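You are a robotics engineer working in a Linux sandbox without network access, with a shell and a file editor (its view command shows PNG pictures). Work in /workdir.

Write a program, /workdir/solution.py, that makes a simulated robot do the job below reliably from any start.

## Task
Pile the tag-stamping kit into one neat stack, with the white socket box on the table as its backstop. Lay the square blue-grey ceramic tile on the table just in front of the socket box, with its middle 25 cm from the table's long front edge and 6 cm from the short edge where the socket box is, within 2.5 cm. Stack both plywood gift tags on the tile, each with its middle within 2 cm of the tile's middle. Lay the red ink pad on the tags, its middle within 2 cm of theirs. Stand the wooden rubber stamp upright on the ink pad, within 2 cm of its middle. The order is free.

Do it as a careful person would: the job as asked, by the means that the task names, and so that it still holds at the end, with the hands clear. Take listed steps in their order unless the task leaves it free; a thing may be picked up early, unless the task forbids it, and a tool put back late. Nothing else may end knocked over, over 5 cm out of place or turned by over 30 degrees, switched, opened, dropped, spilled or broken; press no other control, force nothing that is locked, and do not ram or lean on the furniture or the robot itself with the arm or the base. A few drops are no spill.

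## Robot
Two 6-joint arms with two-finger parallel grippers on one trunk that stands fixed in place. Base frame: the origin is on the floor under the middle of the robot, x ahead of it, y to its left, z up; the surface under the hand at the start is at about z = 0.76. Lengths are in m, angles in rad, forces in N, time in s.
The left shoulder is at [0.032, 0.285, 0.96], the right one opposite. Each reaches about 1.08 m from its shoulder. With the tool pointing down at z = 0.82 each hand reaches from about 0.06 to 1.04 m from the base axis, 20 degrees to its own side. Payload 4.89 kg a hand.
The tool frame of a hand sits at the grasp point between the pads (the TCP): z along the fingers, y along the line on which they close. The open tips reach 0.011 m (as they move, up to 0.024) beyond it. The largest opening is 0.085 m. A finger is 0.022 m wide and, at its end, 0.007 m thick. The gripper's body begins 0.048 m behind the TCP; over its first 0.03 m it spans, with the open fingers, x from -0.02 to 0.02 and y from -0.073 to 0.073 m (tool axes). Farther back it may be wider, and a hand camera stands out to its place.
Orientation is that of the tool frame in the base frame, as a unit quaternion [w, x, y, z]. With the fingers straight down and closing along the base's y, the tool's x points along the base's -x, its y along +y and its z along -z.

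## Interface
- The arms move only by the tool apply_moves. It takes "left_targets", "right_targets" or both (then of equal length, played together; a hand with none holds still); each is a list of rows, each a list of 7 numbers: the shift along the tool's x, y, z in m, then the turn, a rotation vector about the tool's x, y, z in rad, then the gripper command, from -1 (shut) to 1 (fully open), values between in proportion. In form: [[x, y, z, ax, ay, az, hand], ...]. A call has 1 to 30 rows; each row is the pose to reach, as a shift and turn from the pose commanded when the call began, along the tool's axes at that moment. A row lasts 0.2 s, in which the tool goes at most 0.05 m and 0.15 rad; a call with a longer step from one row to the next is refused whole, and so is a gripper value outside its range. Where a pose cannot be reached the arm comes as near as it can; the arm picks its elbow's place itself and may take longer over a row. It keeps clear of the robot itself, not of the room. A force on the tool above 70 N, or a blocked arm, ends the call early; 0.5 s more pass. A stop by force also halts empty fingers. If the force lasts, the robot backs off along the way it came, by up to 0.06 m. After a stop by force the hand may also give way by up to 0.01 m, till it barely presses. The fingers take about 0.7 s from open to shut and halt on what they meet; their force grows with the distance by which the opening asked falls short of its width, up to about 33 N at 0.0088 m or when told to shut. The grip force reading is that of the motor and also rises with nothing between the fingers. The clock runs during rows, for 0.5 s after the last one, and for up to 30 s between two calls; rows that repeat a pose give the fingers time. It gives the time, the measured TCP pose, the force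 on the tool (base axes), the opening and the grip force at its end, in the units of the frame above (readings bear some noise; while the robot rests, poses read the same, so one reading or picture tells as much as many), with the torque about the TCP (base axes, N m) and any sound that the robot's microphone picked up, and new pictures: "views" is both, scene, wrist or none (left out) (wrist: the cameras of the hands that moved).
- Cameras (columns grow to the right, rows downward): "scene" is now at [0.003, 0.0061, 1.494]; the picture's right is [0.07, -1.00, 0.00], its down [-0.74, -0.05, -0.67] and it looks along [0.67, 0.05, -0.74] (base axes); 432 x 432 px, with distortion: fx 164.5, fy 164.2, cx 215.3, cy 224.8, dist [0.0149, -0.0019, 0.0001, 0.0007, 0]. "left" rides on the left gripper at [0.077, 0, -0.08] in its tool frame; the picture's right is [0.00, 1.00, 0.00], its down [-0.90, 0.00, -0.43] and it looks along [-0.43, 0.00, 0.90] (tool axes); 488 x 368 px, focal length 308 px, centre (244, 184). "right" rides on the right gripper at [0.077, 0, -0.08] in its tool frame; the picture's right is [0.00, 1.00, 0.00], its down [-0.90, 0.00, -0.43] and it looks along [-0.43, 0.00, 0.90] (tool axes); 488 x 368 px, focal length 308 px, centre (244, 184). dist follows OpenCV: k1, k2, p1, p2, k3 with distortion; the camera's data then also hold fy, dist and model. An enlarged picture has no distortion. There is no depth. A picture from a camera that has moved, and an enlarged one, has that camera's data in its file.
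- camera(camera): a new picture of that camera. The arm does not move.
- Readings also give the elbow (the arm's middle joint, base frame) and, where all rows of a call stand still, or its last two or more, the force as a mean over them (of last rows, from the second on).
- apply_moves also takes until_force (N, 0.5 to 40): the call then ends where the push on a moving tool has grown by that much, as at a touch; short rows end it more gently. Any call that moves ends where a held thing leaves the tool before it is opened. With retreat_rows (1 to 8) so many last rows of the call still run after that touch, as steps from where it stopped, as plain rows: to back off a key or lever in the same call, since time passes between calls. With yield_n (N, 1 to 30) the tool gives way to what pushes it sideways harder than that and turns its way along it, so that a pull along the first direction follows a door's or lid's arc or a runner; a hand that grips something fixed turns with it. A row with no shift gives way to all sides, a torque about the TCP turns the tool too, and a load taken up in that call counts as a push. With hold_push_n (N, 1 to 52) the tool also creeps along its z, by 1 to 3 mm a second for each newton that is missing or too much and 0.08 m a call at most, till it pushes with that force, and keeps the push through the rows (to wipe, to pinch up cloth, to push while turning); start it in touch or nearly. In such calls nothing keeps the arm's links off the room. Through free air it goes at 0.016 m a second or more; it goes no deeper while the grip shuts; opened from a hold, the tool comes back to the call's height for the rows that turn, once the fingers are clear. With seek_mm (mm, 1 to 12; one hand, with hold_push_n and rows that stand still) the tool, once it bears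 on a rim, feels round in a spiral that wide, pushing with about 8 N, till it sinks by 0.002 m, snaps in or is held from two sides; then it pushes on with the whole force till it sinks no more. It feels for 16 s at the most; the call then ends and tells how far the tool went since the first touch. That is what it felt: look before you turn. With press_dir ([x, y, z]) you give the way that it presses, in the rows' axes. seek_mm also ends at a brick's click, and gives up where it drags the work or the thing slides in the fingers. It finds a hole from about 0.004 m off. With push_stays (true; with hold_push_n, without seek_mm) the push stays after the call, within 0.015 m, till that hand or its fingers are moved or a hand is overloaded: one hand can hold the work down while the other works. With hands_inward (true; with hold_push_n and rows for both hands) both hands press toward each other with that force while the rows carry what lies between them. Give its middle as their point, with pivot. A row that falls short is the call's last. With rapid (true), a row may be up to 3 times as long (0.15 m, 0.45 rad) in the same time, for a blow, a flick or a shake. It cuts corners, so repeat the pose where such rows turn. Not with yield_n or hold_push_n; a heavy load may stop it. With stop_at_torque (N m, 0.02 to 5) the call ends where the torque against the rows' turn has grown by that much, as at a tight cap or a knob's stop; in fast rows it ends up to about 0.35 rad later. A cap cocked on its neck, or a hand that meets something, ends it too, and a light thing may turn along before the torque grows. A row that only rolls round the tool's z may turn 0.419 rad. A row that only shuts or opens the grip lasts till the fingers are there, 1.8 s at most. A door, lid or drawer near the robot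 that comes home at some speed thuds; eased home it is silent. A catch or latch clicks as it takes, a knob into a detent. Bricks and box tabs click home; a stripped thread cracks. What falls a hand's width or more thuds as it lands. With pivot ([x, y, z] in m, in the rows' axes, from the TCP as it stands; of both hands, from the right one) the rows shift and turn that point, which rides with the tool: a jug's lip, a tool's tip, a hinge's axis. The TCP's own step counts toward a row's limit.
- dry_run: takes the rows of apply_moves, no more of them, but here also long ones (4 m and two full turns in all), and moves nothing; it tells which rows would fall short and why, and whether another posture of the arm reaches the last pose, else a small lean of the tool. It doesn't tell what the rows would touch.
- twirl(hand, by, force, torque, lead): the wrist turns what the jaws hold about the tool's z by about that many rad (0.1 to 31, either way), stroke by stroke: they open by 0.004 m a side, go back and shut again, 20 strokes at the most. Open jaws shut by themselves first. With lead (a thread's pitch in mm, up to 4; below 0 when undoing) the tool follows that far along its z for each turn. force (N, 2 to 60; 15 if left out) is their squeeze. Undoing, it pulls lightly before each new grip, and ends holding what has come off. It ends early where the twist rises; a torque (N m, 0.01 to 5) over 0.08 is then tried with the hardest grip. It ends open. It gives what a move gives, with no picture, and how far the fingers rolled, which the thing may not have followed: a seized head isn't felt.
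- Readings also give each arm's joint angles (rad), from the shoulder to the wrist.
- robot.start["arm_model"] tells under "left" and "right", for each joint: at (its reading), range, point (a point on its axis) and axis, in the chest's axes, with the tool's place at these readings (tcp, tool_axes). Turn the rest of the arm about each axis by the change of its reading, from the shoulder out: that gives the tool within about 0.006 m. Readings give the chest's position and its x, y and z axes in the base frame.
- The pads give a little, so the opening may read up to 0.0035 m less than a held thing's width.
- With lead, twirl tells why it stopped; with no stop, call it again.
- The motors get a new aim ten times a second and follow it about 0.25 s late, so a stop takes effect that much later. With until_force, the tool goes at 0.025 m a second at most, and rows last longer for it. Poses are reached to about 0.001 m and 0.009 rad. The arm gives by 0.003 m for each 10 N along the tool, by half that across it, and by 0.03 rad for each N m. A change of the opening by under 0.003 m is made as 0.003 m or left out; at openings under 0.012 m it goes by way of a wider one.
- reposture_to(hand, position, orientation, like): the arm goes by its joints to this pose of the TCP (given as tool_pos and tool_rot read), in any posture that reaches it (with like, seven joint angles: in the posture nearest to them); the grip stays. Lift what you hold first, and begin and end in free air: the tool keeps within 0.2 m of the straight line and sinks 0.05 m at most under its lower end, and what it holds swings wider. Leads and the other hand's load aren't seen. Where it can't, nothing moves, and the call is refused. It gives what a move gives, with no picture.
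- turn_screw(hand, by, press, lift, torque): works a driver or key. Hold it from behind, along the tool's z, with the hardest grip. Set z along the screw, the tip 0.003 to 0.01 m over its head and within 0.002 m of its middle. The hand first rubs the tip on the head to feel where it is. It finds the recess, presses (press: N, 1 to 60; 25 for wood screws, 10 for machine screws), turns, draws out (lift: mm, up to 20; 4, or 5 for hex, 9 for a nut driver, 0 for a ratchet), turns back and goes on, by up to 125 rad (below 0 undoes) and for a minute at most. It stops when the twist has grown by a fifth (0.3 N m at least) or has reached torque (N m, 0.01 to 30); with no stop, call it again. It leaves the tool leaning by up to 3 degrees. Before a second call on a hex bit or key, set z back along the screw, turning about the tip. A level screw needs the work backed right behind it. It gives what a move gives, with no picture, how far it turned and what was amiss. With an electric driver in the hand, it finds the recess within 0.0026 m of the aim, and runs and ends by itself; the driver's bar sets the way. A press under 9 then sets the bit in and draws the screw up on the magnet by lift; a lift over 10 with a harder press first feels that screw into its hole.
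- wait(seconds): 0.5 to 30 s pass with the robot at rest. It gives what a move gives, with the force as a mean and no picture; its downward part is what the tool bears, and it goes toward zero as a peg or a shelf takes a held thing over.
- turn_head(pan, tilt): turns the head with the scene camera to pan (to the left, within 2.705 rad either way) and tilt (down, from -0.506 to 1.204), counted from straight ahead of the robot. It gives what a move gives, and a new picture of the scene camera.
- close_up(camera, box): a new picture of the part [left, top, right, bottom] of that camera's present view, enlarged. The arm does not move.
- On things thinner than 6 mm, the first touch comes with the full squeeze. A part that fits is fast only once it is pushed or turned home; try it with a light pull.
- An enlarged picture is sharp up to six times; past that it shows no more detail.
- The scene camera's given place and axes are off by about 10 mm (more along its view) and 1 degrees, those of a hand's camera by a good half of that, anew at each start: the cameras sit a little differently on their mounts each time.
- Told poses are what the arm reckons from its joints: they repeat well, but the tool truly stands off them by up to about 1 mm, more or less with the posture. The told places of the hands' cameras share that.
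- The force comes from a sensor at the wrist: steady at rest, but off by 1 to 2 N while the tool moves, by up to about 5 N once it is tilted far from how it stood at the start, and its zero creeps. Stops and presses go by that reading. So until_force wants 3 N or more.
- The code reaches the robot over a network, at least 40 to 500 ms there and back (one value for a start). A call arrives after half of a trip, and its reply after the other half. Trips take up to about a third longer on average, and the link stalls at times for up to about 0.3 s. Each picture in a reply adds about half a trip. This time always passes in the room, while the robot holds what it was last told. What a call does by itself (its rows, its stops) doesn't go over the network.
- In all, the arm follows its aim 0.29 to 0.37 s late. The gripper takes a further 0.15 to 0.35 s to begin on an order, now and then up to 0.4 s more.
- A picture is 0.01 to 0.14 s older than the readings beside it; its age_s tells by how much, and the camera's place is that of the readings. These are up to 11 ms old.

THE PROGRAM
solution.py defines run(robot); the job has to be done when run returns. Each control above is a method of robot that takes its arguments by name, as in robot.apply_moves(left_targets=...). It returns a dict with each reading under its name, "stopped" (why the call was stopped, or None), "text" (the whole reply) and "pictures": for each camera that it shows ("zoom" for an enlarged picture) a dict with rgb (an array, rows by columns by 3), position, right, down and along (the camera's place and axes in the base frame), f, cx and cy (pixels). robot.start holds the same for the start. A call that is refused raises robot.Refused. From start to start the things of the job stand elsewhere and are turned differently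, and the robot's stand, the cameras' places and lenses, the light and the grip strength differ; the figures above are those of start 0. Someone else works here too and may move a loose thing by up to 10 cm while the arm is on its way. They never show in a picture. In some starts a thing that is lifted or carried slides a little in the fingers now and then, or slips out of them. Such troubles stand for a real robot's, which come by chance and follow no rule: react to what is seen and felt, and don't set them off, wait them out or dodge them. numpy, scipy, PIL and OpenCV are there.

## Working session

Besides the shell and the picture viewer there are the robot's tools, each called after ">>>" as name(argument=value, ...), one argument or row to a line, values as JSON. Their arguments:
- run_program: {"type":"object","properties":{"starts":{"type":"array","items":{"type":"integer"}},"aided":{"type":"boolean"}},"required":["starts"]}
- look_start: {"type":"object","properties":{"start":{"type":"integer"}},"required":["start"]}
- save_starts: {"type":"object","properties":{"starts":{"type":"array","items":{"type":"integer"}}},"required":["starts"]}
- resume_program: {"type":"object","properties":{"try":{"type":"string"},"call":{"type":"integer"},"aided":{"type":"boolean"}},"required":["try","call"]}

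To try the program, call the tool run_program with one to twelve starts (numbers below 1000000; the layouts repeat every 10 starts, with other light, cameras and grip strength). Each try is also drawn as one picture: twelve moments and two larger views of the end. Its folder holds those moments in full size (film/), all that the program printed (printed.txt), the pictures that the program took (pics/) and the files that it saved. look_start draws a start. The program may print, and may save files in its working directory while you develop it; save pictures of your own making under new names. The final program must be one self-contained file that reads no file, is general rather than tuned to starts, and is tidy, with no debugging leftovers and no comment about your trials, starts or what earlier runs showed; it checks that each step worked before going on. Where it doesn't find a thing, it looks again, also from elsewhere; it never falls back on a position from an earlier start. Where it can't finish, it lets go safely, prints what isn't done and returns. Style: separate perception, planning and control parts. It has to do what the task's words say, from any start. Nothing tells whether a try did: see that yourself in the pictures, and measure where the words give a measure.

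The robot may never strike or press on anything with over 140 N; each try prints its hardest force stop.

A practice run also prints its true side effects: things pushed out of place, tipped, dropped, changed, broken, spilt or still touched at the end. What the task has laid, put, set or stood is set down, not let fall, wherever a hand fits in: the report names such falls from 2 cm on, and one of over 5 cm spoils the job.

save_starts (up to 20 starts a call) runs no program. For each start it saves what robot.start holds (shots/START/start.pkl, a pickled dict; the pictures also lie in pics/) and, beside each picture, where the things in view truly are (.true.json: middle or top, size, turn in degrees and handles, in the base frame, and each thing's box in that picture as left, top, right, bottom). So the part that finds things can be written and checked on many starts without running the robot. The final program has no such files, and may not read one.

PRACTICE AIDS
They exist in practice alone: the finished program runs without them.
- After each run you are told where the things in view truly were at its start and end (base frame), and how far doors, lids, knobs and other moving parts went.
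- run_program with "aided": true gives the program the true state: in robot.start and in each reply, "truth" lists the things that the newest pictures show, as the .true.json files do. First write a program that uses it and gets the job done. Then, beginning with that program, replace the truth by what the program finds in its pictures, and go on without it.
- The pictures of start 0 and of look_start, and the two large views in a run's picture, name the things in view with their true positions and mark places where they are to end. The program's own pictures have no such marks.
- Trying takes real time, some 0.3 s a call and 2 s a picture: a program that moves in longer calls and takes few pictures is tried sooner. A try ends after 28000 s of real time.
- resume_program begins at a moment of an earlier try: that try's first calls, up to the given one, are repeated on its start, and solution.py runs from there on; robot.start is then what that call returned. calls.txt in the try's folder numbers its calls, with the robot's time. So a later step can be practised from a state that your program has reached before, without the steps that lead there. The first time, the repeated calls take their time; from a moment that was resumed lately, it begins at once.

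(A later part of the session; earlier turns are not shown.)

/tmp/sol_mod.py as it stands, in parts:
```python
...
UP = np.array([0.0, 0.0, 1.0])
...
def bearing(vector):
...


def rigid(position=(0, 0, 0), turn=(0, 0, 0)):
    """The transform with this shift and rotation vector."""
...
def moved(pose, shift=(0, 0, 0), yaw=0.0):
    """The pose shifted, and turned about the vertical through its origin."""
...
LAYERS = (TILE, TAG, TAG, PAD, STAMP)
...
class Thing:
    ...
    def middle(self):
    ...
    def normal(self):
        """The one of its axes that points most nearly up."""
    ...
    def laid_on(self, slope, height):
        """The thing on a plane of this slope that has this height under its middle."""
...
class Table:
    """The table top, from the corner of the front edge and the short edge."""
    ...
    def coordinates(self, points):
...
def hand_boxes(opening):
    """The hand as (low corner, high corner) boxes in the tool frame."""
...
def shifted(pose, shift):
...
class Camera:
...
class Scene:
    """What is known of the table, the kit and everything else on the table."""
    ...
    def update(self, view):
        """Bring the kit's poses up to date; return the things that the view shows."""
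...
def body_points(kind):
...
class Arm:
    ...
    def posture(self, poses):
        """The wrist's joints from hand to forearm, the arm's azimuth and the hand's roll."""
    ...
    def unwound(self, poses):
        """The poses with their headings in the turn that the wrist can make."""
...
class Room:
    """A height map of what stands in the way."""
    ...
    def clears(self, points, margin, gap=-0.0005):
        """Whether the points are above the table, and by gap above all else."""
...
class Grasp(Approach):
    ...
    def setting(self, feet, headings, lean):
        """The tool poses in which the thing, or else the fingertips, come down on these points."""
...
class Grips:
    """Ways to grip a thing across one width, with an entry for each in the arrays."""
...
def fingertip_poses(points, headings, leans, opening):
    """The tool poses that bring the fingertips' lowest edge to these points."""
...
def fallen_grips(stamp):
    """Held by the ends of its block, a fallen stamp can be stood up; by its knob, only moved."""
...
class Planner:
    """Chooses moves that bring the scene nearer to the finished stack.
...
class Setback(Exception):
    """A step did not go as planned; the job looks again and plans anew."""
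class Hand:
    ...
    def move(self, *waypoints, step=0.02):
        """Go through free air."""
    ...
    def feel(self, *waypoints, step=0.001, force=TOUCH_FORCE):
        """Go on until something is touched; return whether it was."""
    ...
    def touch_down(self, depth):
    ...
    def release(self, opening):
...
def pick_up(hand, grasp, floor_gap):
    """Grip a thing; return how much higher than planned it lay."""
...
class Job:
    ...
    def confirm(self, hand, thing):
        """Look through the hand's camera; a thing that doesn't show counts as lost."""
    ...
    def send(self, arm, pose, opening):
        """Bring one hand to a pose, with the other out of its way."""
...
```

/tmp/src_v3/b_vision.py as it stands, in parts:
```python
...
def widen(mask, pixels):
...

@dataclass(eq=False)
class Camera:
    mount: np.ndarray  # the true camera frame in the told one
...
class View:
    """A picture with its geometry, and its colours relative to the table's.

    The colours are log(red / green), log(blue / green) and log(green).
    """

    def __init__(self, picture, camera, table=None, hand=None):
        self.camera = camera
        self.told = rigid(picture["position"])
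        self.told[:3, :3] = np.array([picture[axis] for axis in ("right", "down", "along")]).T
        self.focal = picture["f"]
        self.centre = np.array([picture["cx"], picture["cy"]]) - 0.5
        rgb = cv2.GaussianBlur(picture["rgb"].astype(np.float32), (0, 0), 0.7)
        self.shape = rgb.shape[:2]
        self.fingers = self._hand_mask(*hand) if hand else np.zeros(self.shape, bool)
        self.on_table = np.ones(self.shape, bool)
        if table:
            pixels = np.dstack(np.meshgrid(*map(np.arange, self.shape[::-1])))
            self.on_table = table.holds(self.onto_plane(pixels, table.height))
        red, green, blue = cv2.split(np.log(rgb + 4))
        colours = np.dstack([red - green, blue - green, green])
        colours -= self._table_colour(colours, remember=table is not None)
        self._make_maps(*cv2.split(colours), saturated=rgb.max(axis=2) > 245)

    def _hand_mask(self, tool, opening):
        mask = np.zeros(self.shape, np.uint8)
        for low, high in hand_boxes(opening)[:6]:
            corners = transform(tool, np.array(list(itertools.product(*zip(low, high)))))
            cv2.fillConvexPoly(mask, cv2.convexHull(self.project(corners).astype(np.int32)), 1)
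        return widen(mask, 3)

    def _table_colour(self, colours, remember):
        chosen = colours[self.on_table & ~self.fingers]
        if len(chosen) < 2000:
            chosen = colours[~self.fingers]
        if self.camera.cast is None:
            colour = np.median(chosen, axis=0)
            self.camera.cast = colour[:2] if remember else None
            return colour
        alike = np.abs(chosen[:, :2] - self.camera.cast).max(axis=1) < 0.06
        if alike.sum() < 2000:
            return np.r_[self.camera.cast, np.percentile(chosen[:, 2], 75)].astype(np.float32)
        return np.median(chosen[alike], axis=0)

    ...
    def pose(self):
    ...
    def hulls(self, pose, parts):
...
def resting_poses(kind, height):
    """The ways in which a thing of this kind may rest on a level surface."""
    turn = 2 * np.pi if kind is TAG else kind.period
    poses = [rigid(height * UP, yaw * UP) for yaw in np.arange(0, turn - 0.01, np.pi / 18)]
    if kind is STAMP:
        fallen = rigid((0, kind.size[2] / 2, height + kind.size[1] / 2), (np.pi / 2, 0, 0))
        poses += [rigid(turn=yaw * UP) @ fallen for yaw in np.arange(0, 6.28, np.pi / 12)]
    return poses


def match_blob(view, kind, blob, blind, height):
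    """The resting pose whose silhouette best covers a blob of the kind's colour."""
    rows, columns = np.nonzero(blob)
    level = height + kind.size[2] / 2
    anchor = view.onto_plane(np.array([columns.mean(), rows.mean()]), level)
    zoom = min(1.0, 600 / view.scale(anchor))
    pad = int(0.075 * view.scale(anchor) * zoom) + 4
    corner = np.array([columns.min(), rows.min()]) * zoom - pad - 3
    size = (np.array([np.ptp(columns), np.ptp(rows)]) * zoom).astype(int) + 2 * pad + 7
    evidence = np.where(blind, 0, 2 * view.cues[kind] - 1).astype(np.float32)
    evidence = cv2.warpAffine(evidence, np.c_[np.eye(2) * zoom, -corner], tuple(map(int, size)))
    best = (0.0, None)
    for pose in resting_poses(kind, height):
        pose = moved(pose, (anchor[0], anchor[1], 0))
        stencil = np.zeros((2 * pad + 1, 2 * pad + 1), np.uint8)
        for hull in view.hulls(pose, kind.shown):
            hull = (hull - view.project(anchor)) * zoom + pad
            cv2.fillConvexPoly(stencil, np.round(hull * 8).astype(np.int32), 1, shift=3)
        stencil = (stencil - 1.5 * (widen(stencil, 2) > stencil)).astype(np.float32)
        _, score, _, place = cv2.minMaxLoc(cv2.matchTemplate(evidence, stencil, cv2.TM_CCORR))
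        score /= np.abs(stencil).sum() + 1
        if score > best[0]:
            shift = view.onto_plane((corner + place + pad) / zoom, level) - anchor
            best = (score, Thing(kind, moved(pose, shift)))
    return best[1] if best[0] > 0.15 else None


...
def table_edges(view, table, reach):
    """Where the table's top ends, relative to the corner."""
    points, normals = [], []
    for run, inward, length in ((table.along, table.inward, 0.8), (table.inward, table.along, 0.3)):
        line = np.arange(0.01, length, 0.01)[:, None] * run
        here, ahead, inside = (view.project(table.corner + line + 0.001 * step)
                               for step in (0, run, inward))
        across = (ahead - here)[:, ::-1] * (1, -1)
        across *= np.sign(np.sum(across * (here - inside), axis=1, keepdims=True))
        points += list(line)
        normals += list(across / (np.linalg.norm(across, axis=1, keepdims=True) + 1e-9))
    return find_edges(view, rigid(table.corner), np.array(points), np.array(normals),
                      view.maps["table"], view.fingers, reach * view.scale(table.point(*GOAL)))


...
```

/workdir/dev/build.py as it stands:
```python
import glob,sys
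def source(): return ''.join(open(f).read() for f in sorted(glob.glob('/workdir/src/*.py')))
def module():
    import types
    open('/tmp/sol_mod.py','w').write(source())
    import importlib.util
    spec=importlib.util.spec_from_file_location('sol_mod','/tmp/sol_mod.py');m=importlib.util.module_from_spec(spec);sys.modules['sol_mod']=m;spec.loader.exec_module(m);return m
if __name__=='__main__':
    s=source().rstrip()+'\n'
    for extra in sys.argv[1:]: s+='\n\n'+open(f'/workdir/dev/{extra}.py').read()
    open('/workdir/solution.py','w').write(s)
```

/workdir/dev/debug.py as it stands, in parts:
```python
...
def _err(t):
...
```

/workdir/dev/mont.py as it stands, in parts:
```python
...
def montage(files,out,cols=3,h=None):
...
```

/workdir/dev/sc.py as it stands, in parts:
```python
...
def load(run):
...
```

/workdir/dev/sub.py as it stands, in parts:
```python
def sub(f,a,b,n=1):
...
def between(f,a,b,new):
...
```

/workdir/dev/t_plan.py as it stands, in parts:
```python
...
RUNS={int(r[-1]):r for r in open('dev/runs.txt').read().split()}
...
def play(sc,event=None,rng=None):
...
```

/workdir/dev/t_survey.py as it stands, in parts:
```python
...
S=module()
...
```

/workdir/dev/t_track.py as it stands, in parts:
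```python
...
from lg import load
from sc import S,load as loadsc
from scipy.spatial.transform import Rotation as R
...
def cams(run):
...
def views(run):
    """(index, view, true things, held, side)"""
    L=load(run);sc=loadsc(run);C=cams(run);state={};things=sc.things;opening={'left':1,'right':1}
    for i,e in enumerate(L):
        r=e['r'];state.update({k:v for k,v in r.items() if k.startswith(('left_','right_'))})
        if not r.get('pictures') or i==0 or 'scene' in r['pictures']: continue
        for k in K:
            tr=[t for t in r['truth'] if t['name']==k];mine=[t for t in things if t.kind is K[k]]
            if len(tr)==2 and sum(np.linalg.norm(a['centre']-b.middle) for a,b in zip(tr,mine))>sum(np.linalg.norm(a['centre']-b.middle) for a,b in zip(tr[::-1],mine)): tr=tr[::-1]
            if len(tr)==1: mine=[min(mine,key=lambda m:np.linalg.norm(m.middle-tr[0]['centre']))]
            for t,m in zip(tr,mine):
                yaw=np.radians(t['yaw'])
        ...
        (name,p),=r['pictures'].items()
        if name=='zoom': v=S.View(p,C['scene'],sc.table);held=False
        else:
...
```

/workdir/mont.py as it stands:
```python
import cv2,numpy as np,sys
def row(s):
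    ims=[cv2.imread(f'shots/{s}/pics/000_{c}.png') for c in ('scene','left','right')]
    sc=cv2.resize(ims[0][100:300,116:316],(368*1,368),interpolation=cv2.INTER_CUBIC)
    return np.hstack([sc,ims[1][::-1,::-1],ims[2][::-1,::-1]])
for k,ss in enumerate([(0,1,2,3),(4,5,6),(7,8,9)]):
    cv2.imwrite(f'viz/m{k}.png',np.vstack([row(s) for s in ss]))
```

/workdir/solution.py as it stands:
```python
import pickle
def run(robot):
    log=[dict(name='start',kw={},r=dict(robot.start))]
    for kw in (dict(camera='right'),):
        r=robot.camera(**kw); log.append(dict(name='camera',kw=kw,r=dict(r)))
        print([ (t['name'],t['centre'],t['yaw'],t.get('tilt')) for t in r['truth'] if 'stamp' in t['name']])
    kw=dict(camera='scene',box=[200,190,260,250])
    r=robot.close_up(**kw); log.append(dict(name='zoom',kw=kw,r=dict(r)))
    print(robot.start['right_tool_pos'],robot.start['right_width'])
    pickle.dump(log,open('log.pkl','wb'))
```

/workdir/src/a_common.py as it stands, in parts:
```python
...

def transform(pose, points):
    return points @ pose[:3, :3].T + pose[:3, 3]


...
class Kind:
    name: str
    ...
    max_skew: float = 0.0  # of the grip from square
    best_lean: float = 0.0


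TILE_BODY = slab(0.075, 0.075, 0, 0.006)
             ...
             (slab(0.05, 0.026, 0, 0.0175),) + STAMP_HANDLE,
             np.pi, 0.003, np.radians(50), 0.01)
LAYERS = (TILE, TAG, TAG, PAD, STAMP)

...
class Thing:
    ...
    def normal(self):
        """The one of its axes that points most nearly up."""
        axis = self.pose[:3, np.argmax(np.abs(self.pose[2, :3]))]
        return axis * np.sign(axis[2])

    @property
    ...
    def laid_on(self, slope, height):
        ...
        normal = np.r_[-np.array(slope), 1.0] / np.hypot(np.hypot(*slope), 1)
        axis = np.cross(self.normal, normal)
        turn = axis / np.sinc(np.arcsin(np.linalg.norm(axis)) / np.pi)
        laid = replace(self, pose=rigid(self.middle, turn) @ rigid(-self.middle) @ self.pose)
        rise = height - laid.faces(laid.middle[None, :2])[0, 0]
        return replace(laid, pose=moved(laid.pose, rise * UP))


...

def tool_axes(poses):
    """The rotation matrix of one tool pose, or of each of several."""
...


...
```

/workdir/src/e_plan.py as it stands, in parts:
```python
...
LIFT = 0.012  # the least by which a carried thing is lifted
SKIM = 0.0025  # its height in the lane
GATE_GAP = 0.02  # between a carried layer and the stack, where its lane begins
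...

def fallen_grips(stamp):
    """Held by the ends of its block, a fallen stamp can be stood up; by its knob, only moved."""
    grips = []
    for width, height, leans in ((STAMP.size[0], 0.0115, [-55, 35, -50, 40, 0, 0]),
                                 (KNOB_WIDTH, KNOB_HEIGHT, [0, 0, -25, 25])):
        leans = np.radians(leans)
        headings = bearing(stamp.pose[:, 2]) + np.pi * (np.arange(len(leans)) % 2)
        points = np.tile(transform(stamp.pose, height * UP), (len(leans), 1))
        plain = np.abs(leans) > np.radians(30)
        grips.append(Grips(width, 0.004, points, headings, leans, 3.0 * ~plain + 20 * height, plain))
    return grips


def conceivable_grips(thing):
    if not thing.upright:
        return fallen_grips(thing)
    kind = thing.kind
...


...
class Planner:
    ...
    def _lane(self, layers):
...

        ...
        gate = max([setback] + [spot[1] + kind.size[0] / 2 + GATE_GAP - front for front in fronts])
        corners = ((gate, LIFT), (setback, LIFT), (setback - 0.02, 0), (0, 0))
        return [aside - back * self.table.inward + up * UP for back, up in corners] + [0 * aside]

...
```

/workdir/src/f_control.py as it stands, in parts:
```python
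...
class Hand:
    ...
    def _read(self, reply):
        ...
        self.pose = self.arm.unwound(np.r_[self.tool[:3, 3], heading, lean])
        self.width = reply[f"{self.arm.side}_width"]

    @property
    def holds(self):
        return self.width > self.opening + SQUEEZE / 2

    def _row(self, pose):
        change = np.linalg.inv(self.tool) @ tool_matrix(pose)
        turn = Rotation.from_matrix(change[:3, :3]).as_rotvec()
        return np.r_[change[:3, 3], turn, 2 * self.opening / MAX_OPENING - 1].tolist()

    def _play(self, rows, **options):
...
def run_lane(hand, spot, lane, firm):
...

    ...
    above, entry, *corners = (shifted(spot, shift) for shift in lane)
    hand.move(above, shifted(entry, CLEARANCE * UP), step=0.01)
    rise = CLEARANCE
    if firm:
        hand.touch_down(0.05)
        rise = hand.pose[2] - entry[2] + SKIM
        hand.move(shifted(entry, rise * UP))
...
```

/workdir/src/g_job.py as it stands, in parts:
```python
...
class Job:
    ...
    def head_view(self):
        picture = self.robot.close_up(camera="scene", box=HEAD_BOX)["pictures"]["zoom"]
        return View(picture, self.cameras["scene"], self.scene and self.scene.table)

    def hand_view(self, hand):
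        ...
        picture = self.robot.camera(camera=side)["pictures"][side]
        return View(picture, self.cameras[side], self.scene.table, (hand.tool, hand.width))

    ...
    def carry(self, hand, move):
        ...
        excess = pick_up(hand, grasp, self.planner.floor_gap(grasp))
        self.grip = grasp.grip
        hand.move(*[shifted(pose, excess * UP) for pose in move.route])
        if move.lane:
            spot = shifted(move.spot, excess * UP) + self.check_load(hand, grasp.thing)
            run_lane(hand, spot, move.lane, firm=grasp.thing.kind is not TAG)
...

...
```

View /workdir/viz/a.png

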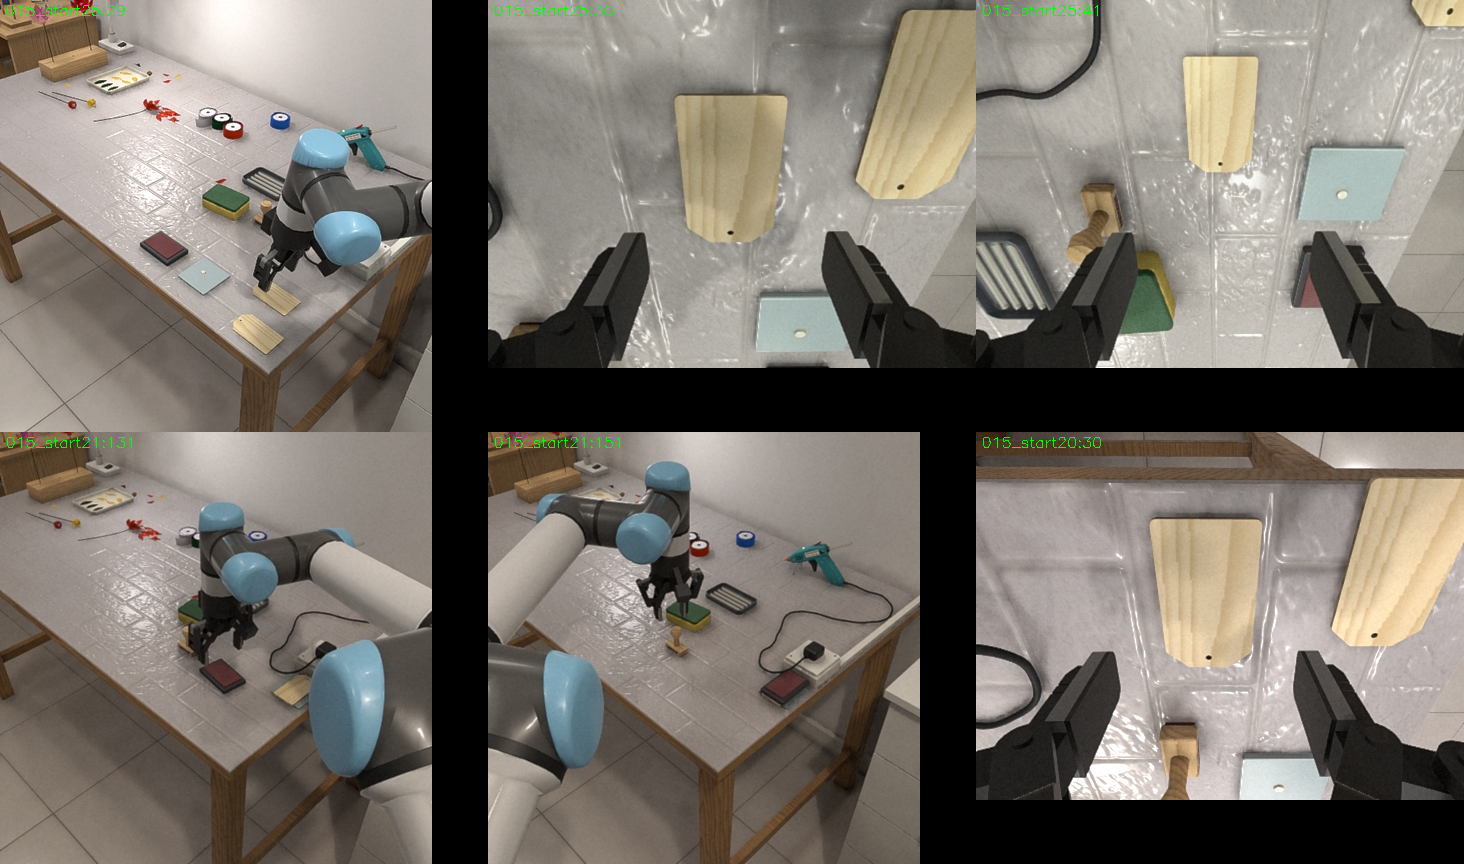

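```bash
cd /workdir && cat dev/sub.py && cat > /tmp/p1.py <<'E'
import sys; sys.path.insert(0,'/workdir/dev')
from sub import sub,between
sub('a_common','''    best_lean: float = 0.0
''','''    best_lean: float = 0.0
    ups: tuple = ((0, 0, 1),)  # its directions that point up in the ways it can rest
''')
sub('a_common','''             np.pi, 0.003, np.radians(50), 0.01)
''','''             np.pi, 0.003, np.radians(50), 0.01,
             ups=((0, 0, 1), (0, 1, 0), (0.96, 0, -0.28), (0, -1, 0), (-0.96, 0, -0.28)))
''')
sub('a_common','''        """The one of its axes that points most nearly up."""
        axis = self.pose[:3, np.argmax(np.abs(self.pose[2, :3]))]
        return axis * np.sign(axis[2])
''','''        """The direction that would point up if it settled."""
        ups = self.kind.ups @ self.pose[:3, :3].T
        return ups[np.argmax(ups[:, 2])]
''')
sub('a_common','''        axis = np.cross(self.normal, normal)
        turn = axis / np.sinc(np.arcsin(np.linalg.norm(axis)) / np.pi)
        laid = replace(self, pose=rigid(self.middle, turn) @ rigid(-self.middle) @ self.pose)
''','''        turn = turn_between(self.normal, normal)
        laid = replace(self, pose=rigid(self.middle, turn) @ rigid(-self.middle) @ self.pose)
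''')
sub('a_common','''def transform(pose, points):''','''def turn_between(first, second):
    """The rotation vector that takes one unit vector to another."""
    angle = np.arccos(np.clip(np.dot(first, second), -1, 1))
    return np.cross(first, second) / np.sinc(angle / np.pi)


def transform(pose, points):''')
sub('a_common','''def tool_axes(poses):''','''def hand_parts(tool, opening):
    """The corners of each of the hand's boxes in the base frame; the fingers' six come first."""
    return [transform(tool, np.array(list(itertools.product(*zip(*box)))))
            for box in hand_boxes(opening)]


def tool_axes(poses):''')
sub('b_vision','''    The colours are log(red / green), log(blue / green) and log(green).
    """

    def __init__(self, picture, camera, table=None, hand=None):''','''    The colours are log(red / green), log(blue / green) and log(green).
    robot_parts are the vertices of the robot's convex parts that may be in sight.
    """

    def __init__(self, picture, camera, table=None, robot_parts=()):''')
sub('b_vision','''        self.fingers = self._hand_mask(*hand) if hand else np.zeros(self.shape, bool)
''','''        self.robot = widen(self._filled(self.hulls(np.eye(4), robot_parts)), 3)
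''')
between('b_vision','    def _hand_mask(','    def _table_colour','''    def _filled(self, hulls):
        mask = np.zeros(self.shape, np.uint8)
        for hull in hulls:
            cv2.fillConvexPoly(mask, np.round(hull).astype(np.int32), 1)
        return mask > 0

''')
between('b_vision','''        mask = np.zeros(self.shape, np.uint8)
        for thing in things:''','@dataclass\nclass Edges','''        return self._filled(hull for thing in things for hull in self.hulls(
            thing.pose, thing.kind.solid if solid else thing.kind.shown))


''')
between('b_vision','''    turn = 2 * np.pi if kind is TAG else kind.period''','def match_blob','''    poses = []
    for index, up in enumerate(kind.ups[:3]):
        thing = Thing(kind, rigid(turn=turn_between(up, UP))).laid_on((0, 0), height)
        centred = moved(thing.pose, thing.middle * (-1, -1, 0))
        period = 2 * np.pi if kind is TAG or index else kind.period
        step = np.radians(15 if index else 10)
        poses += [rigid(turn=yaw * UP) @ centred for yaw in np.arange(0, period - 0.01, step)]
    return poses


''')
between('e_plan','def fallen_grips','def conceivable_grips','''def fallen_grips(stamp):
    """Held by its block, a fallen stamp can be stood up; by its knob, only moved."""
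    block = STAMP.size[int(abs(stamp.pose[2, 0]) > 0.7)]
    grips = []
    for width, height, leans in ((block, 0.0115, [-55, 35, -50, 40, 0, 0]),
                                 (KNOB_WIDTH, KNOB_HEIGHT, [0, 0, -25, 25])):
        leans = np.radians(leans)
        headings = bearing(stamp.pose[:, 2]) + np.pi * (np.arange(len(leans)) % 2)
        point = transform(stamp.pose, height * UP)
        plain = np.abs(leans) > np.radians(30)
        grips.append(Grips(width, point[2] - stamp.bottom - 0.009, np.tile(point, (len(leans), 1)),
                           headings, leans, 3.0 * ~plain + 20 * height, plain))
    return grips


''')
sub('e_plan','''        corners = ((gate, LIFT), (setback, LIFT), (setback - 0.02, 0), (0, 0))
''','''        entry = setback - 0.02
        lift, run = (STAMP_LIFT, 0.0) if kind is STAMP else (LIFT, 0.02)
        corners = ((gate, lift), (entry + run, lift), (entry, 0), (0, 0))
''')
sub('e_plan','''SKIM = 0.0025''','''STAMP_LIFT = 0.02  # above the pad, since the stamp can sink far in the fingers unseen
SKIM = 0.0025''')
sub('f_control','''    hand.move(above, shifted(entry, CLEARANCE * UP), step=0.01)
    rise = CLEARANCE
    if firm:
        hand.touch_down(0.05)
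''','''    hand.move(above, step=0.01)
    touched = hand.feel(shifted(entry, CLEARANCE * UP), step=0.004, force=5)
    rise = CLEARANCE
    if firm:
        if not touched:
            hand.touch_down(0.05)
''')
sub('f_control','''        self.width = reply[f"{self.arm.side}_width"]
''','''        self.width = reply[f"{self.arm.side}_width"]
        self.elbow = np.array(reply[f"{self.arm.side}_elbow"])

    @property
    def parts(self):
        """The vertices of each convex part of the hand and of the arm up to its elbow."""
        joints = [transform(self.tool, -0.17 * UP), *self.arm.posture(self.pose)[0], self.elbow]
        ball = np.vstack([WRIST_SHELL, -WRIST_SHELL])
        links = [np.vstack([ball + first, ball + last]) for first, last in zip(joints, joints[1:])]
        return hand_parts(self.tool, self.width) + links
''')
sub('g_job','''        return View(picture, self.cameras["scene"], self.scene and self.scene.table)''','''        parts = [part for hand in self.hands.values() for part in hand.parts]
        return View(picture, self.cameras["scene"], self.scene and self.scene.table, parts)''')
sub('g_job','''self.scene.table, (hand.tool, hand.width))''','''self.scene.table, hand.parts[:6])''')
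sub('g_job','''        self.grip = grasp.grip
        hand.move(*[shifted(pose, excess * UP) for pose in move.route])
        if move.lane:
''','''        self.grip, width = grasp.grip, hand.width
        hand.move(*[shifted(pose, excess * UP) for pose in move.route])
        if move.lane:
            if grasp.thing.kind is STAMP and hand.width < width - 0.0008:
                raise Setback("the stamp has slid down to its knob")
''')
E
python3 /tmp/p1.py && sed -i 's/self\.fingers/self.robot/g; s/view\.fingers/view.robot/g' src/*.py && grep -n "fingers" src/b_vision.py src/c_scene.py; grep -n "fingers\|(tool,\|_width'\])" dev/t_track.py dev/t_survey.py dev/t_stamp.py
```

```text
def sub(f,a,b,n=1):
    p=f'/workdir/src/{f}.py';s=open(p).read();assert s.count(a)>=1,(f,a);assert n==0 or s.count(a)==n,(f,a,s.count(a));open(p,'w').write(s.replace(a,b))
def between(f,a,b,new):
    p=f'/workdir/src/{f}.py';s=open(p).read();i=s.index(a);j=s.index(b,i) if b else len(s);open(p,'w').write(s[:i]+new+s[j:])
src/b_vision.py:334:    """Where a held thing now is, after any slide or turn in the fingers."""
dev/t_track.py:28:            v=S.View(p,C[name],sc.table,(tool,state[name+'_width']));held=state[name+'_grasp_force']>8
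dev/t_survey.py:26:            yield i,name,p,(tool,state[name+'_width'])
dev/t_stamp.py:24:                    v=S.View(r['pictures'][side],cams(base)[side],loadsc(base).table,(tool,st[side+'_width']))
dev/t_stamp.py:32:            m=v.silhouette([g],False)&~v.fingers
dev/t_stamp.py:33:            out.append('%.2f/%.2f'%(np.mean(v.maps['wood'][m]>.4),S.likeness(v,g,v.fingers,0) or -1))
dev/t_stamp.py:36:        im=np.ascontiguousarray(np.hstack([rgb[140:,150:340,::-1],np.dstack([v.maps['wood']*255]*2+[v.fingers*100])[140:,150:340].astype('u1')]))
```

```bash
cd /workdir && cat dev/t_survey.py && cat >> dev/sc.py <<'E'
def parts(state,name):
    import types
    H={a.side:S.Hand(types.SimpleNamespace(start=state),a) for a in S.ARMS}
    return H[name].parts[:6] if name in H else [p for h in H.values() for p in h.parts]
E
python3 - <<'E'
import re
p='dev/t_track.py';s=open(p).read()
s=s.replace("from sc import S,load as loadsc","from sc import S,parts,load as loadsc").replace("S.View(p,C['scene'],sc.table)","S.View(p,C['scene'],sc.table,parts(state,name))").replace("(tool,state[name+'_width']))","parts(state,name))")
open(p,'w').write(s)
E
cat > /tmp/v.py <<'E'
import sys; sys.path.insert(0,'/workdir/dev')
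import cv2,numpy as np
from t_track import views,S,load
from mont import montage
ims=[]
for a in sys.argv[2:]:
    run,k=a.split(':');k=int(k);L=load(run)
    for i,v,sc,held,name in views(run):
        if i==k:
            im=np.ascontiguousarray(L[i]['r']['pictures'][name]['rgb'][:,:,::-1])
            cs,_=cv2.findContours(v.robot.astype('u1'),cv2.RETR_LIST,cv2.CHAIN_APPROX_NONE);cv2.drawContours(im,cs,-1,(0,255,0))
            for t in sc.things:
                for h in v.hulls(t.pose,t.kind.shown): cv2.polylines(im,[h.round().astype(np.int32)],True,(0,0,255))
            ims.append(im);break
montage(ims,'viz/a.png',int(sys.argv[1]))
E
python3 /tmp/v.py 3 015_start25:29 015_start21:131 015_start21:151 015_start20:30 015_start21:114 015_start26:194
```

```text
"""Replay the survey from a log."""
import sys,pickle,time,numpy as np,cv2
from multiprocessing import Pool
from build import module
from mont import montage
from lg import load
S=module()
from scipy.spatial.transform import Rotation as R
nm={'tile':'drip tile','gift tag':'plywood gift tag','ink pad':'ink pad','stamp':'rubber stamp'}
def errs(things,T):
    out=[]
    for t in things:
        c=[x for x in T if x['name']==nm[t.kind.name]]
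        x=min(c,key=lambda x:np.linalg.norm(x['centre']-t.middle))
        out.append(np.linalg.norm((t.middle-x['centre'])[:2])*1000)
    return np.round(out,1)
def pics(L):
    state={}
    for i,e in enumerate(L[:40]):
        r=e['r'];state.update({k:v for k,v in r.items() if k.startswith(('left_','right_'))})
        if not r.get('pictures') or i==0 or 'scene' in r['pictures']: continue
        (name,p),=r['pictures'].items()
        if name=='zoom': yield i,'scene',p,None
        else:
            w,x,y,z=state[name+'_tool_rot'];tool=S.rigid(state[name+'_tool_pos'],R.from_quat([x,y,z,w]).as_rotvec())
            yield i,name,p,(tool,state[name+'_width'])
def survey(run,height=None):
    L=load(run);P=list(pics(L))[:11]
    cams={c:S.Camera(np.eye(4)) for c in('scene','left','right')}
    pan=S.View(L[max(i for i in range(P[0][0]) if 'scene' in (L[i]['r'].get('pictures') or {}))]['r']['pictures']['scene'],cams['scene'])
    table=S.find_table(S.View(P[0][2],cams['scene']),pan,.76)
    T=[t for e in L[:27] for t in e['r'].get('truth') or []];tb=[t for t in T if 'table' in t['name']][0]
    C=np.array(tb['top'])-np.array([.7+.385,.7-.385,0])*.70711
    A=np.array([[1,1,0],[1,-1,0],[0,0,2**.5]])/2**.5;G=C+np.array([.06,.25,0])@A
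    def e(t): return '%s %.1f'%((A@(t.point(*S.GOAL)-G)*1000).round(1),np.degrees(S.bearing(t.along))-45)
    out='%s coarse %s'%(run,e(table))
    views=[S.View(p,cams[c],table,h) for i,c,p,h in P[1:]]
    sc=S.Scene(table);sc.survey(views,views[0],pan);out+=' | survey %s'%e(sc.table)
    out+=' %s'%errs(sc.things,T)
    return out,sc,views,[p[2]['rgb'] for p in P[1:]]
def one(run): return survey(run)[0]
if __name__=='__main__':
    if sys.argv[1]=='draw':
        out,sc,views,rgbs=survey(sys.argv[2]);print(out);ims=[]
        for v,rgb in zip(views,rgbs):
            e=S.table_edges(v,sc.table,.003)
            if e is None: continue
            im=cv2.resize(np.ascontiguousarray(rgb[...,::-1]),None,fx=2,fy=2,interpolation=cv2.INTER_CUBIC)
            for run,l in((sc.table.along,.8),(sc.table.inward,.3)):
                for p in v.project(sc.table.corner+np.arange(0,l,.02)[:,None]*run): cv2.circle(im,tuple((p*2+.5).round().astype(int)),1,(0,255,0),-1)
            for p in e.pixels: cv2.circle(im,tuple((p*2+.5).round().astype(int)),1,(0,0,255),-1)
            print(len(e.points),e.visible,e.found);ims.append(im)
        montage(ims,'viz/a.png',2)
    else:
        with Pool(2) as p:
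            for o in p.imap(one,sys.argv[1:]): print(o)
```

View /workdir/viz/a.png

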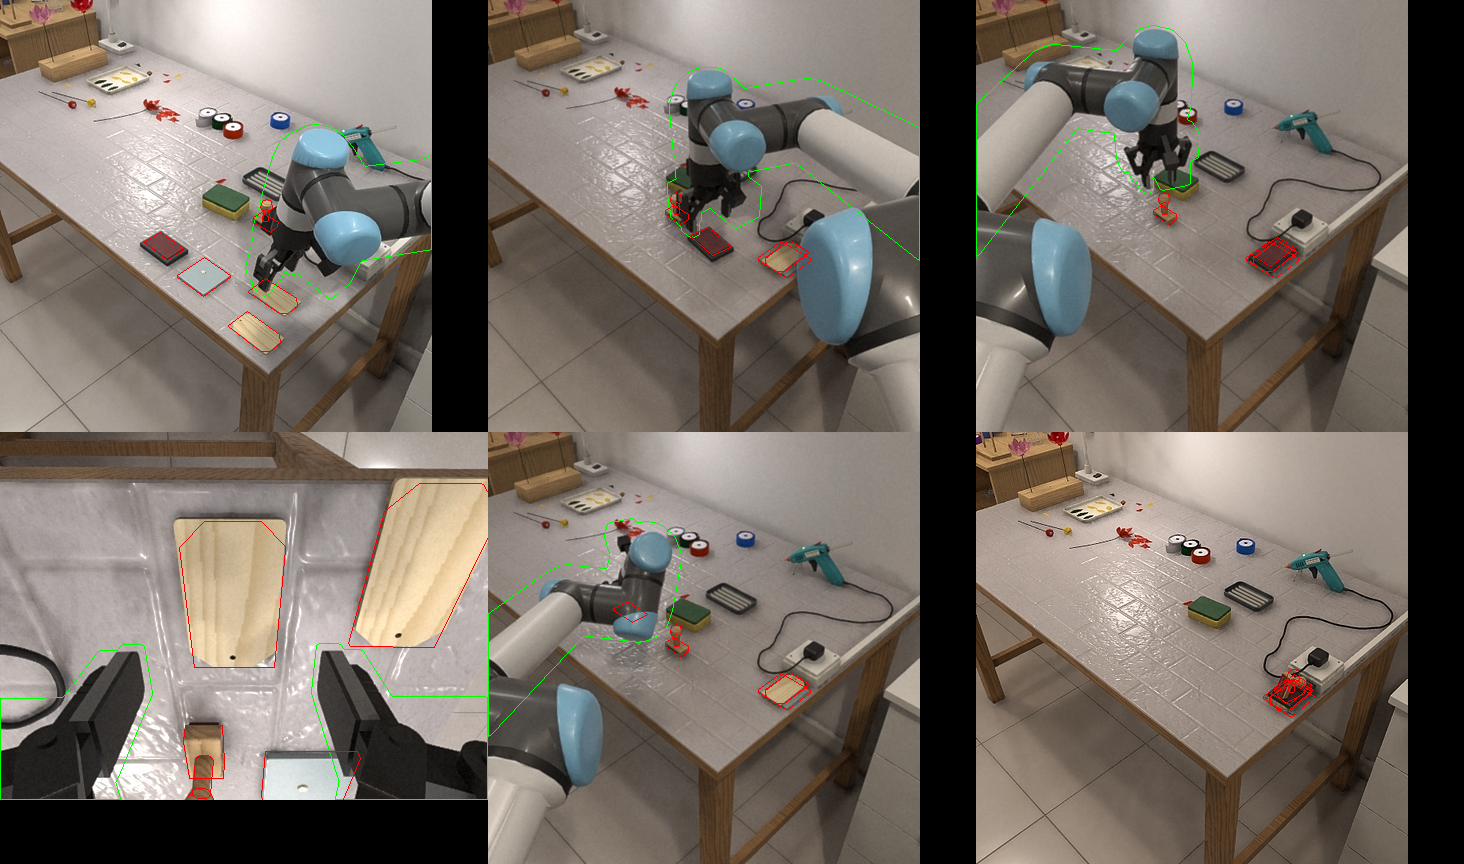

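```bash
cd /workdir && sed -i '/if m.kind is S.TAG: yaw+=np.pi/d' dev/t_track.py && python3 - <<'E'
import sys; sys.path.insert(0,'/workdir/dev')
from sub import sub
sub('f_control','''        return hand_parts(self.tool, self.width) + links
''','''        return hand_parts(self.tool, self.width) + links + [self.elbow + 2 * ball]
''')
p='dev/t_survey.py';s=open(p).read()
s=s.replace("from build import module\n","from sc import S,parts\n").replace("S=module()\n","").replace("yield i,'scene',p,None","yield i,'scene',p,parts(state,'zoom')").replace("(tool,state[name+'_width'])","parts(state,name)").replace("S.View(P[0][2],cams['scene'])","S.View(P[0][2],cams['scene'],None,P[0][3])")
open(p,'w').write(s)
E
python3 /tmp/v.py 3 015_start21:131 015_start21:151 015_start21:114 && cp viz/a.png viz/b.png && cat > /tmp/w.py <<'E'
import sys; sys.path.insert(0,'/workdir/dev')
import cv2,numpy as np
from t_track import views,S,load,loadsc
from mont import montage
run='015_start20';L=load(run);sc0=loadsc(run)
for i,v,sc,held,name in views(run):
    if i==30:
        im=np.ascontiguousarray(L[i]['r']['pictures'][name]['rgb'][:,:,::-1])
        print([(t.kind.name,sc.table.coordinates(t.middle).round(4),round(np.degrees(t.yaw))) for t in sc.things])
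        print([(t.kind.name,sc.table.coordinates(t.middle).round(4),round(np.degrees(t.yaw))) for t in sc0.things])
        sc0.update(v)
        print([(t.kind.name,sc.table.coordinates(t.middle).round(4),round(np.degrees(t.yaw))) for t in sc0.things])
        for t in sc0.things:
            for h in v.hulls(t.pose,t.kind.shown): cv2.polylines(im,[h.round().astype(np.int32)],True,(0,0,255))
        montage([im,cv2.imread('viz/b.png')[:,:488],cv2.imread('viz/b.png')[:,432:920]],'viz/a.png',3);break
E
python3 /tmp/w.py
```

```text
[('tile', array([0.242 , 0.0957, 0.002 ]), -135), ('gift tag', array([ 0.0614,  0.1565, -0.    ]), -135), ('gift tag', array([ 0.0448,  0.0631, -0.    ]), -135), ('ink pad', array([0.4882, 0.2401, 0.006 ]), -135), ('stamp', array([0.1872, 0.1796, 0.031 ]), -135)]
[('tile', array([0.2407, 0.0949, 0.003 ]), 45), ('gift tag', array([0.0594, 0.1568, 0.0015]), -135), ('gift tag', array([0.0416, 0.0632, 0.0015]), -135), ('ink pad', array([0.49  , 0.2404, 0.0075]), 45), ('stamp', array([0.1863, 0.1794, 0.0325]), 45)]
[('tile', array([0.2407, 0.0949, 0.003 ]), 45), ('gift tag', array([0.0591, 0.1576, 0.0015]), -135), ('gift tag', array([0.039 , 0.0636, 0.0015]), -135), ('ink pad', array([0.49  , 0.2404, 0.0075]), 45), ('stamp', array([0.1833, 0.1796, 0.0325]), 44)]
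```

View /workdir/viz/a.png

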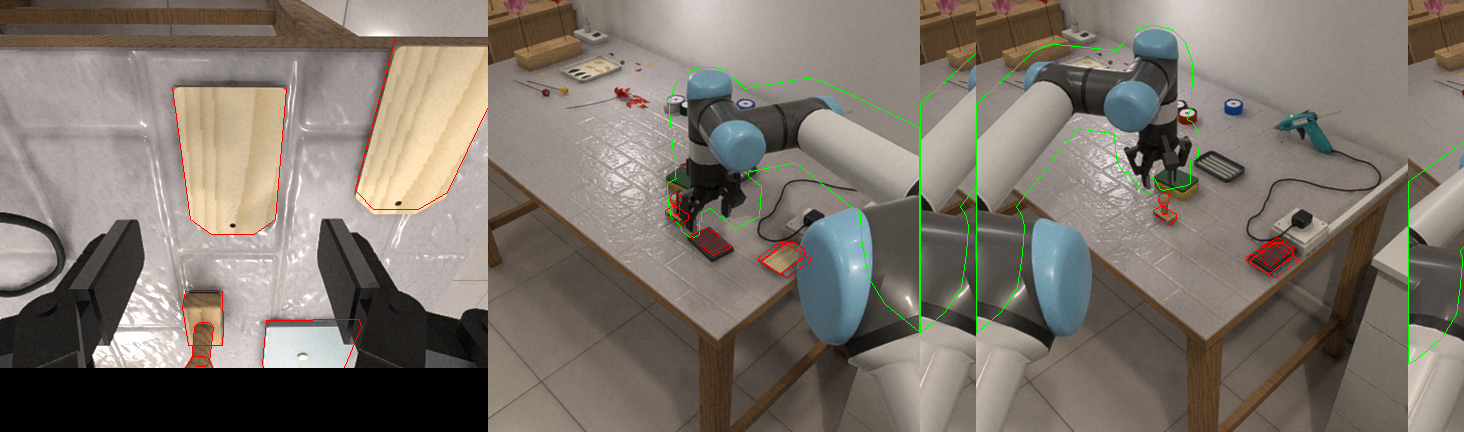

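```bash
cd /workdir && python3 - <<'E'
import sys; sys.path.insert(0,'/workdir/dev')
from sub import sub,between
between('f_control','''        joints = [transform(self.tool, -0.17''','''    @property
    def holds''','''        outer, middle, inner = self.arm.posture(self.pose)[0]
        joints = [transform(self.tool, -0.17 * UP), outer, middle, inner,
                  self.elbow, self.elbow + middle - inner]
        ball = np.vstack([WRIST_SHELL, -WRIST_SHELL])
        balls = [joint + size * ball for joint, size in zip(joints, (0.8, 1, 1, 1, 1.2, 1.6))]
        return hand_parts(self.tool, self.width) + list(map(np.vstack, zip(balls, balls[1:])))

''')
E
python3 /tmp/v.py 3 015_start21:131 015_start21:151 015_start21:114
cat > dev/t_fallen.py <<'E'
"""Plan the end of the job with the stamp fallen at a place."""
import sys,time,numpy as np
from multiprocessing import Pool
from sc import S,load
from t_plan import RUNS,play
def setup(lay,a,b,yaw,end):
    sc=load(RUNS[lay]);P=S.Planner(sc);z=0;T=list(sc.things);h=S.bearing(sc.table.inward)
    for k in S.LAYERS[:4]:
        t=next(t for t in T if t.kind is k);T.remove(t);t.pose=S.rigid(sc.table.point(*P.site,z),h*S.UP);z+=k.size[2]
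    st=T[0];st.pose=S.rigid(turn=S.turn_between(S.STAMP.ups[1+end],S.UP))
    st.pose=S.moved(st.pose,yaw=np.radians(yaw+45)-S.bearing(st.pose[:,2]))
    sc.put(st,S.moved(st.pose,sc.table.point(a,b,.1)-st.middle))
    return sc,P,st
def case(k):
    rng=np.random.default_rng(k)
    while True:
        if k%3==0: a,b=rng.normal((.042,.235),.008)
        elif k%3==1: a,b=rng.uniform((.02,.08),(.13,.2))
        else: a,b=rng.uniform((.05,.02),(.5,.3))
        args=(k//3%10,round(a,3),round(b,3),round(rng.uniform(-180,180)),int(rng.random()<.5))
        sc,P,st=setup(*args);pts=S.transform(st.pose,S.body_points(st.kind))
        if st.normal[2]>.99 and S.Room(sc.table,[],P.clutter).clears(pts,0).all(): break
    return (k,args)+play(sc)
if __name__=='__main__':
    with Pool(2) as p:
        res=[]
        for k,args,ok,n,high,T,out in p.imap(case,eval(sys.argv[1])):
            res.append((ok,n,high>0,T))
            if not ok or high or len(sys.argv)>2: print(k,args,ok,n,'high',high,'%.0fs'%T,*(out if len(sys.argv)>2 else []),sep='\n' if len(sys.argv)>2 else ' ',flush=True)
    print(len(res),np.mean(res,0).round(2))
E
OMP_NUM_THREADS=1 timeout 560 python3 dev/t_fallen.py "range(45)"
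```

```text
8 (2, np.float64(0.197), np.float64(0.296), -65, 0) False 1 high 0 0s
15 (5, np.float64(0.031), np.float64(0.228), 26, 1) False 1 high 0 72s
23 (7, np.float64(0.362), np.float64(0.2), -134, 1) False 1 high 0 0s
41 (3, np.float64(0.479), np.float64(0.235), -135, 0) False 1 high 0 0s
45 [0.91 2.02 0.   2.06]
```

View /workdir/viz/a.png

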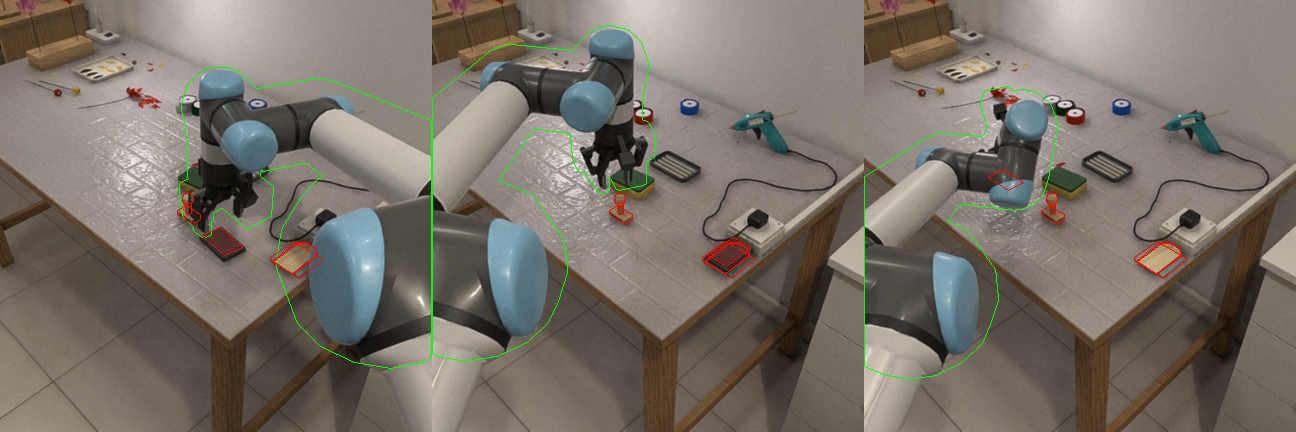

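```bash
cd /workdir && python3 - <<'E'
import sys; sys.path.insert(0,'/workdir/dev')
from sub import sub,between
sub('e_plan','self.table.holds(loads.mean(axis=1), 0.025).all()','self.table.holds(loads[far].mean(axis=1), 0.025).all()')
E
OMP_NUM_THREADS=1 timeout 560 python3 dev/t_fallen.py "[15]+list(range(45,120))"; OMP_NUM_THREADS=1 timeout 500 python3 dev/t_plan.py "[10028,10033,10052,10037]"
```

```text
50 (6, np.float64(0.404), np.float64(0.253), 17, 0) False 1 high 0 0s
95 (1, np.float64(0.294), np.float64(0.276), -99, 1) False 1 high 0 0s
104 (4, np.float64(0.427), np.float64(0.214), -102, 1) False 1 high 0 0s
76 [0.96 2.21 0.   0.49]
10052 False 8 high 0 2s
  moved by slip ink pad (0.026 0.213) y-66 tilt0 z0.012
  moved by slip ink pad (0.034 0.204) y-94 tilt0 z0.012
  moved by slip stamp (0.067 0.179) y-175 tilt90 z0.000
   0.0s left stamp (0.338 0.075) h45 l0 o44 off0 -> STACK-0(0.045 0.241) h-45 z0.047
  moved by slip stamp (0.067 0.179) y-175 tilt90 z0.000
  NONE
4 [ 0.75 10.    0.    3.37]
```

```bash
cd /workdir && cat > dev/res.py <<'E'
# ---- development: resume with the scene of an earlier run, the first N layers on the stack
_RUN, _N = 'RUN', NN
def _sv2(self):
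    tb, cl, th, cams = pickle.load(open(f'/workdir/runs/{_RUN}/scene.pkl', 'rb'))
    self.cameras = {k: Camera(**v) for k, v in cams.items()}
    sc = self.scene = Scene(Table(**tb)); sc.clutter = cl
    K = {k.name: k for k in LAYERS}; sc.things = [Thing(K[n], p) for n, p in th]
    self.planner = Planner(sc); z = 0; T = list(sc.things)
    for k in LAYERS[:_N]:
        t = next(t for t in T if t.kind is k); T.remove(t)
        t.pose = rigid(sc.table.point(*self.planner.site, z), (bearing(sc.table.inward) + np.pi) * UP); z += k.size[2]
    pickle.dump((tb, cl, th, cams), open('scene.pkl', 'wb'))
    PRELUDE
Job.survey = _sv2
MAX_STEPS = 14
E
cat > dev/mkres.sh <<'E'
# run n prelude
sed "s/'RUN', NN/'$1', $2/; s/PRELUDE/${3:-pass}/" dev/res.py > dev/res_.py && python3 dev/build.py debug res_
E
sh dev/mkres.sh 015_start26 5
```

```text
(no output)
```

>>> resume_program(
  try="015_start26",
  call=191,
  aided=true,
)

```text
start 26: the program ran to its end; ended at 400 s after 2 calls; force stops 0; side effects: none; picture: runs/017_start26/film.png
truly, at the start (base frame, m): drip tile middle [0.822, 0.013, 0.763], turned -135.0 degrees; craft table top top [1.319, 0.166, 0.76], turned -135.0 degrees; plywood gift tag middle [0.733, -0.104, 0.761], turned -135.0 degrees; plywood gift tag middle [0.688, -0.074, 0.761], turned -135.0 degrees; ink pad middle [1.022, 0.126, 0.767], turned -135.0 degrees; rubber stamp middle [0.779, 0.098, 0.792], turned -135.0 degrees; glue gun plug middle [0.827, -0.262, 0.803], turned -135.0 degrees; glue gun cord middle [0.979, -0.313, 0.768]
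truly, at the end (base frame, m): drip tile middle [0.757, -0.196, 0.763], turned 135.0 degrees; craft table top top [1.319, 0.166, 0.76], turned -135.0 degrees; plywood gift tag middle [0.758, -0.197, 0.767], turned 135.0 degrees; ink pad middle [0.757, -0.197, 0.779], turned 135.0 degrees; rubber stamp middle [0.752, -0.201, 0.819], turned 136.0 degrees; pencil middle [0.449, -0.689, 0.824], turned -132.0 degrees; foam bud middle [0.463, -0.767, 0.839], turned -135.0 degrees; foam bud middle [0.499, -0.803, 0.839], turned -135.0 degrees; foam bud tray middle [0.481, -0.82, 0.835], turned -135.0 degrees; foam bud middle [0.534, -0.838, 0.839], turned -135.0 degrees
  #2 tamp MOVED 10 to (0.038 0.240 0.059) e[-1 -1  2],-5 t0
The kit is stacked.
calls 3 cpu 1
```

```bash
cd /workdir && cat >> dev/res.py <<'E'
def knock(self, a, b, heading, ends, lean=-45):
    sc = self.scene; st = next(t for t in sc.things if t.kind is STAMP); arm = ARMS[0]
    w = STAMP.size[0 if ends else 1]; yaw = bearing(sc.table.along) - (np.pi / 2 if ends else 0)
    pose = arm.unwound(fingertip_poses([np.r_[st.middle[:2], sc.table.height + .008]], [yaw], [np.radians(lean)], w)[0])
    g = Grasp(arm, st, pose, w + .018, w, True)
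    hand = self.send(arm, g.hover, g.opening); hand.move(g.poised); pick_up(hand, g, None)
    spot = g.setting(sc.table.point(a, b, .03), np.radians(heading), np.radians(lean + 80))
    hand.move(shifted(pose, .05 * UP), shifted(spot, .03 * UP), spot); hand.touch_down(.06)
    hand.release(MAX_OPENING); hand.move(shifted(hand.pose, .13 * UP))
    st.pose = rigid(sc.table.point(a + .01, b - .01), .5 * UP); sc.put(st, st.pose)
    print('knocked', len(_P.log)); self.confirm(hand, st); print('lost', st.lost, st.upright, _err(st))
E
sh dev/mkres.sh 015_start26 4 "knock(self, .07, .13, 10, False)"
```

```text
(no output)
```

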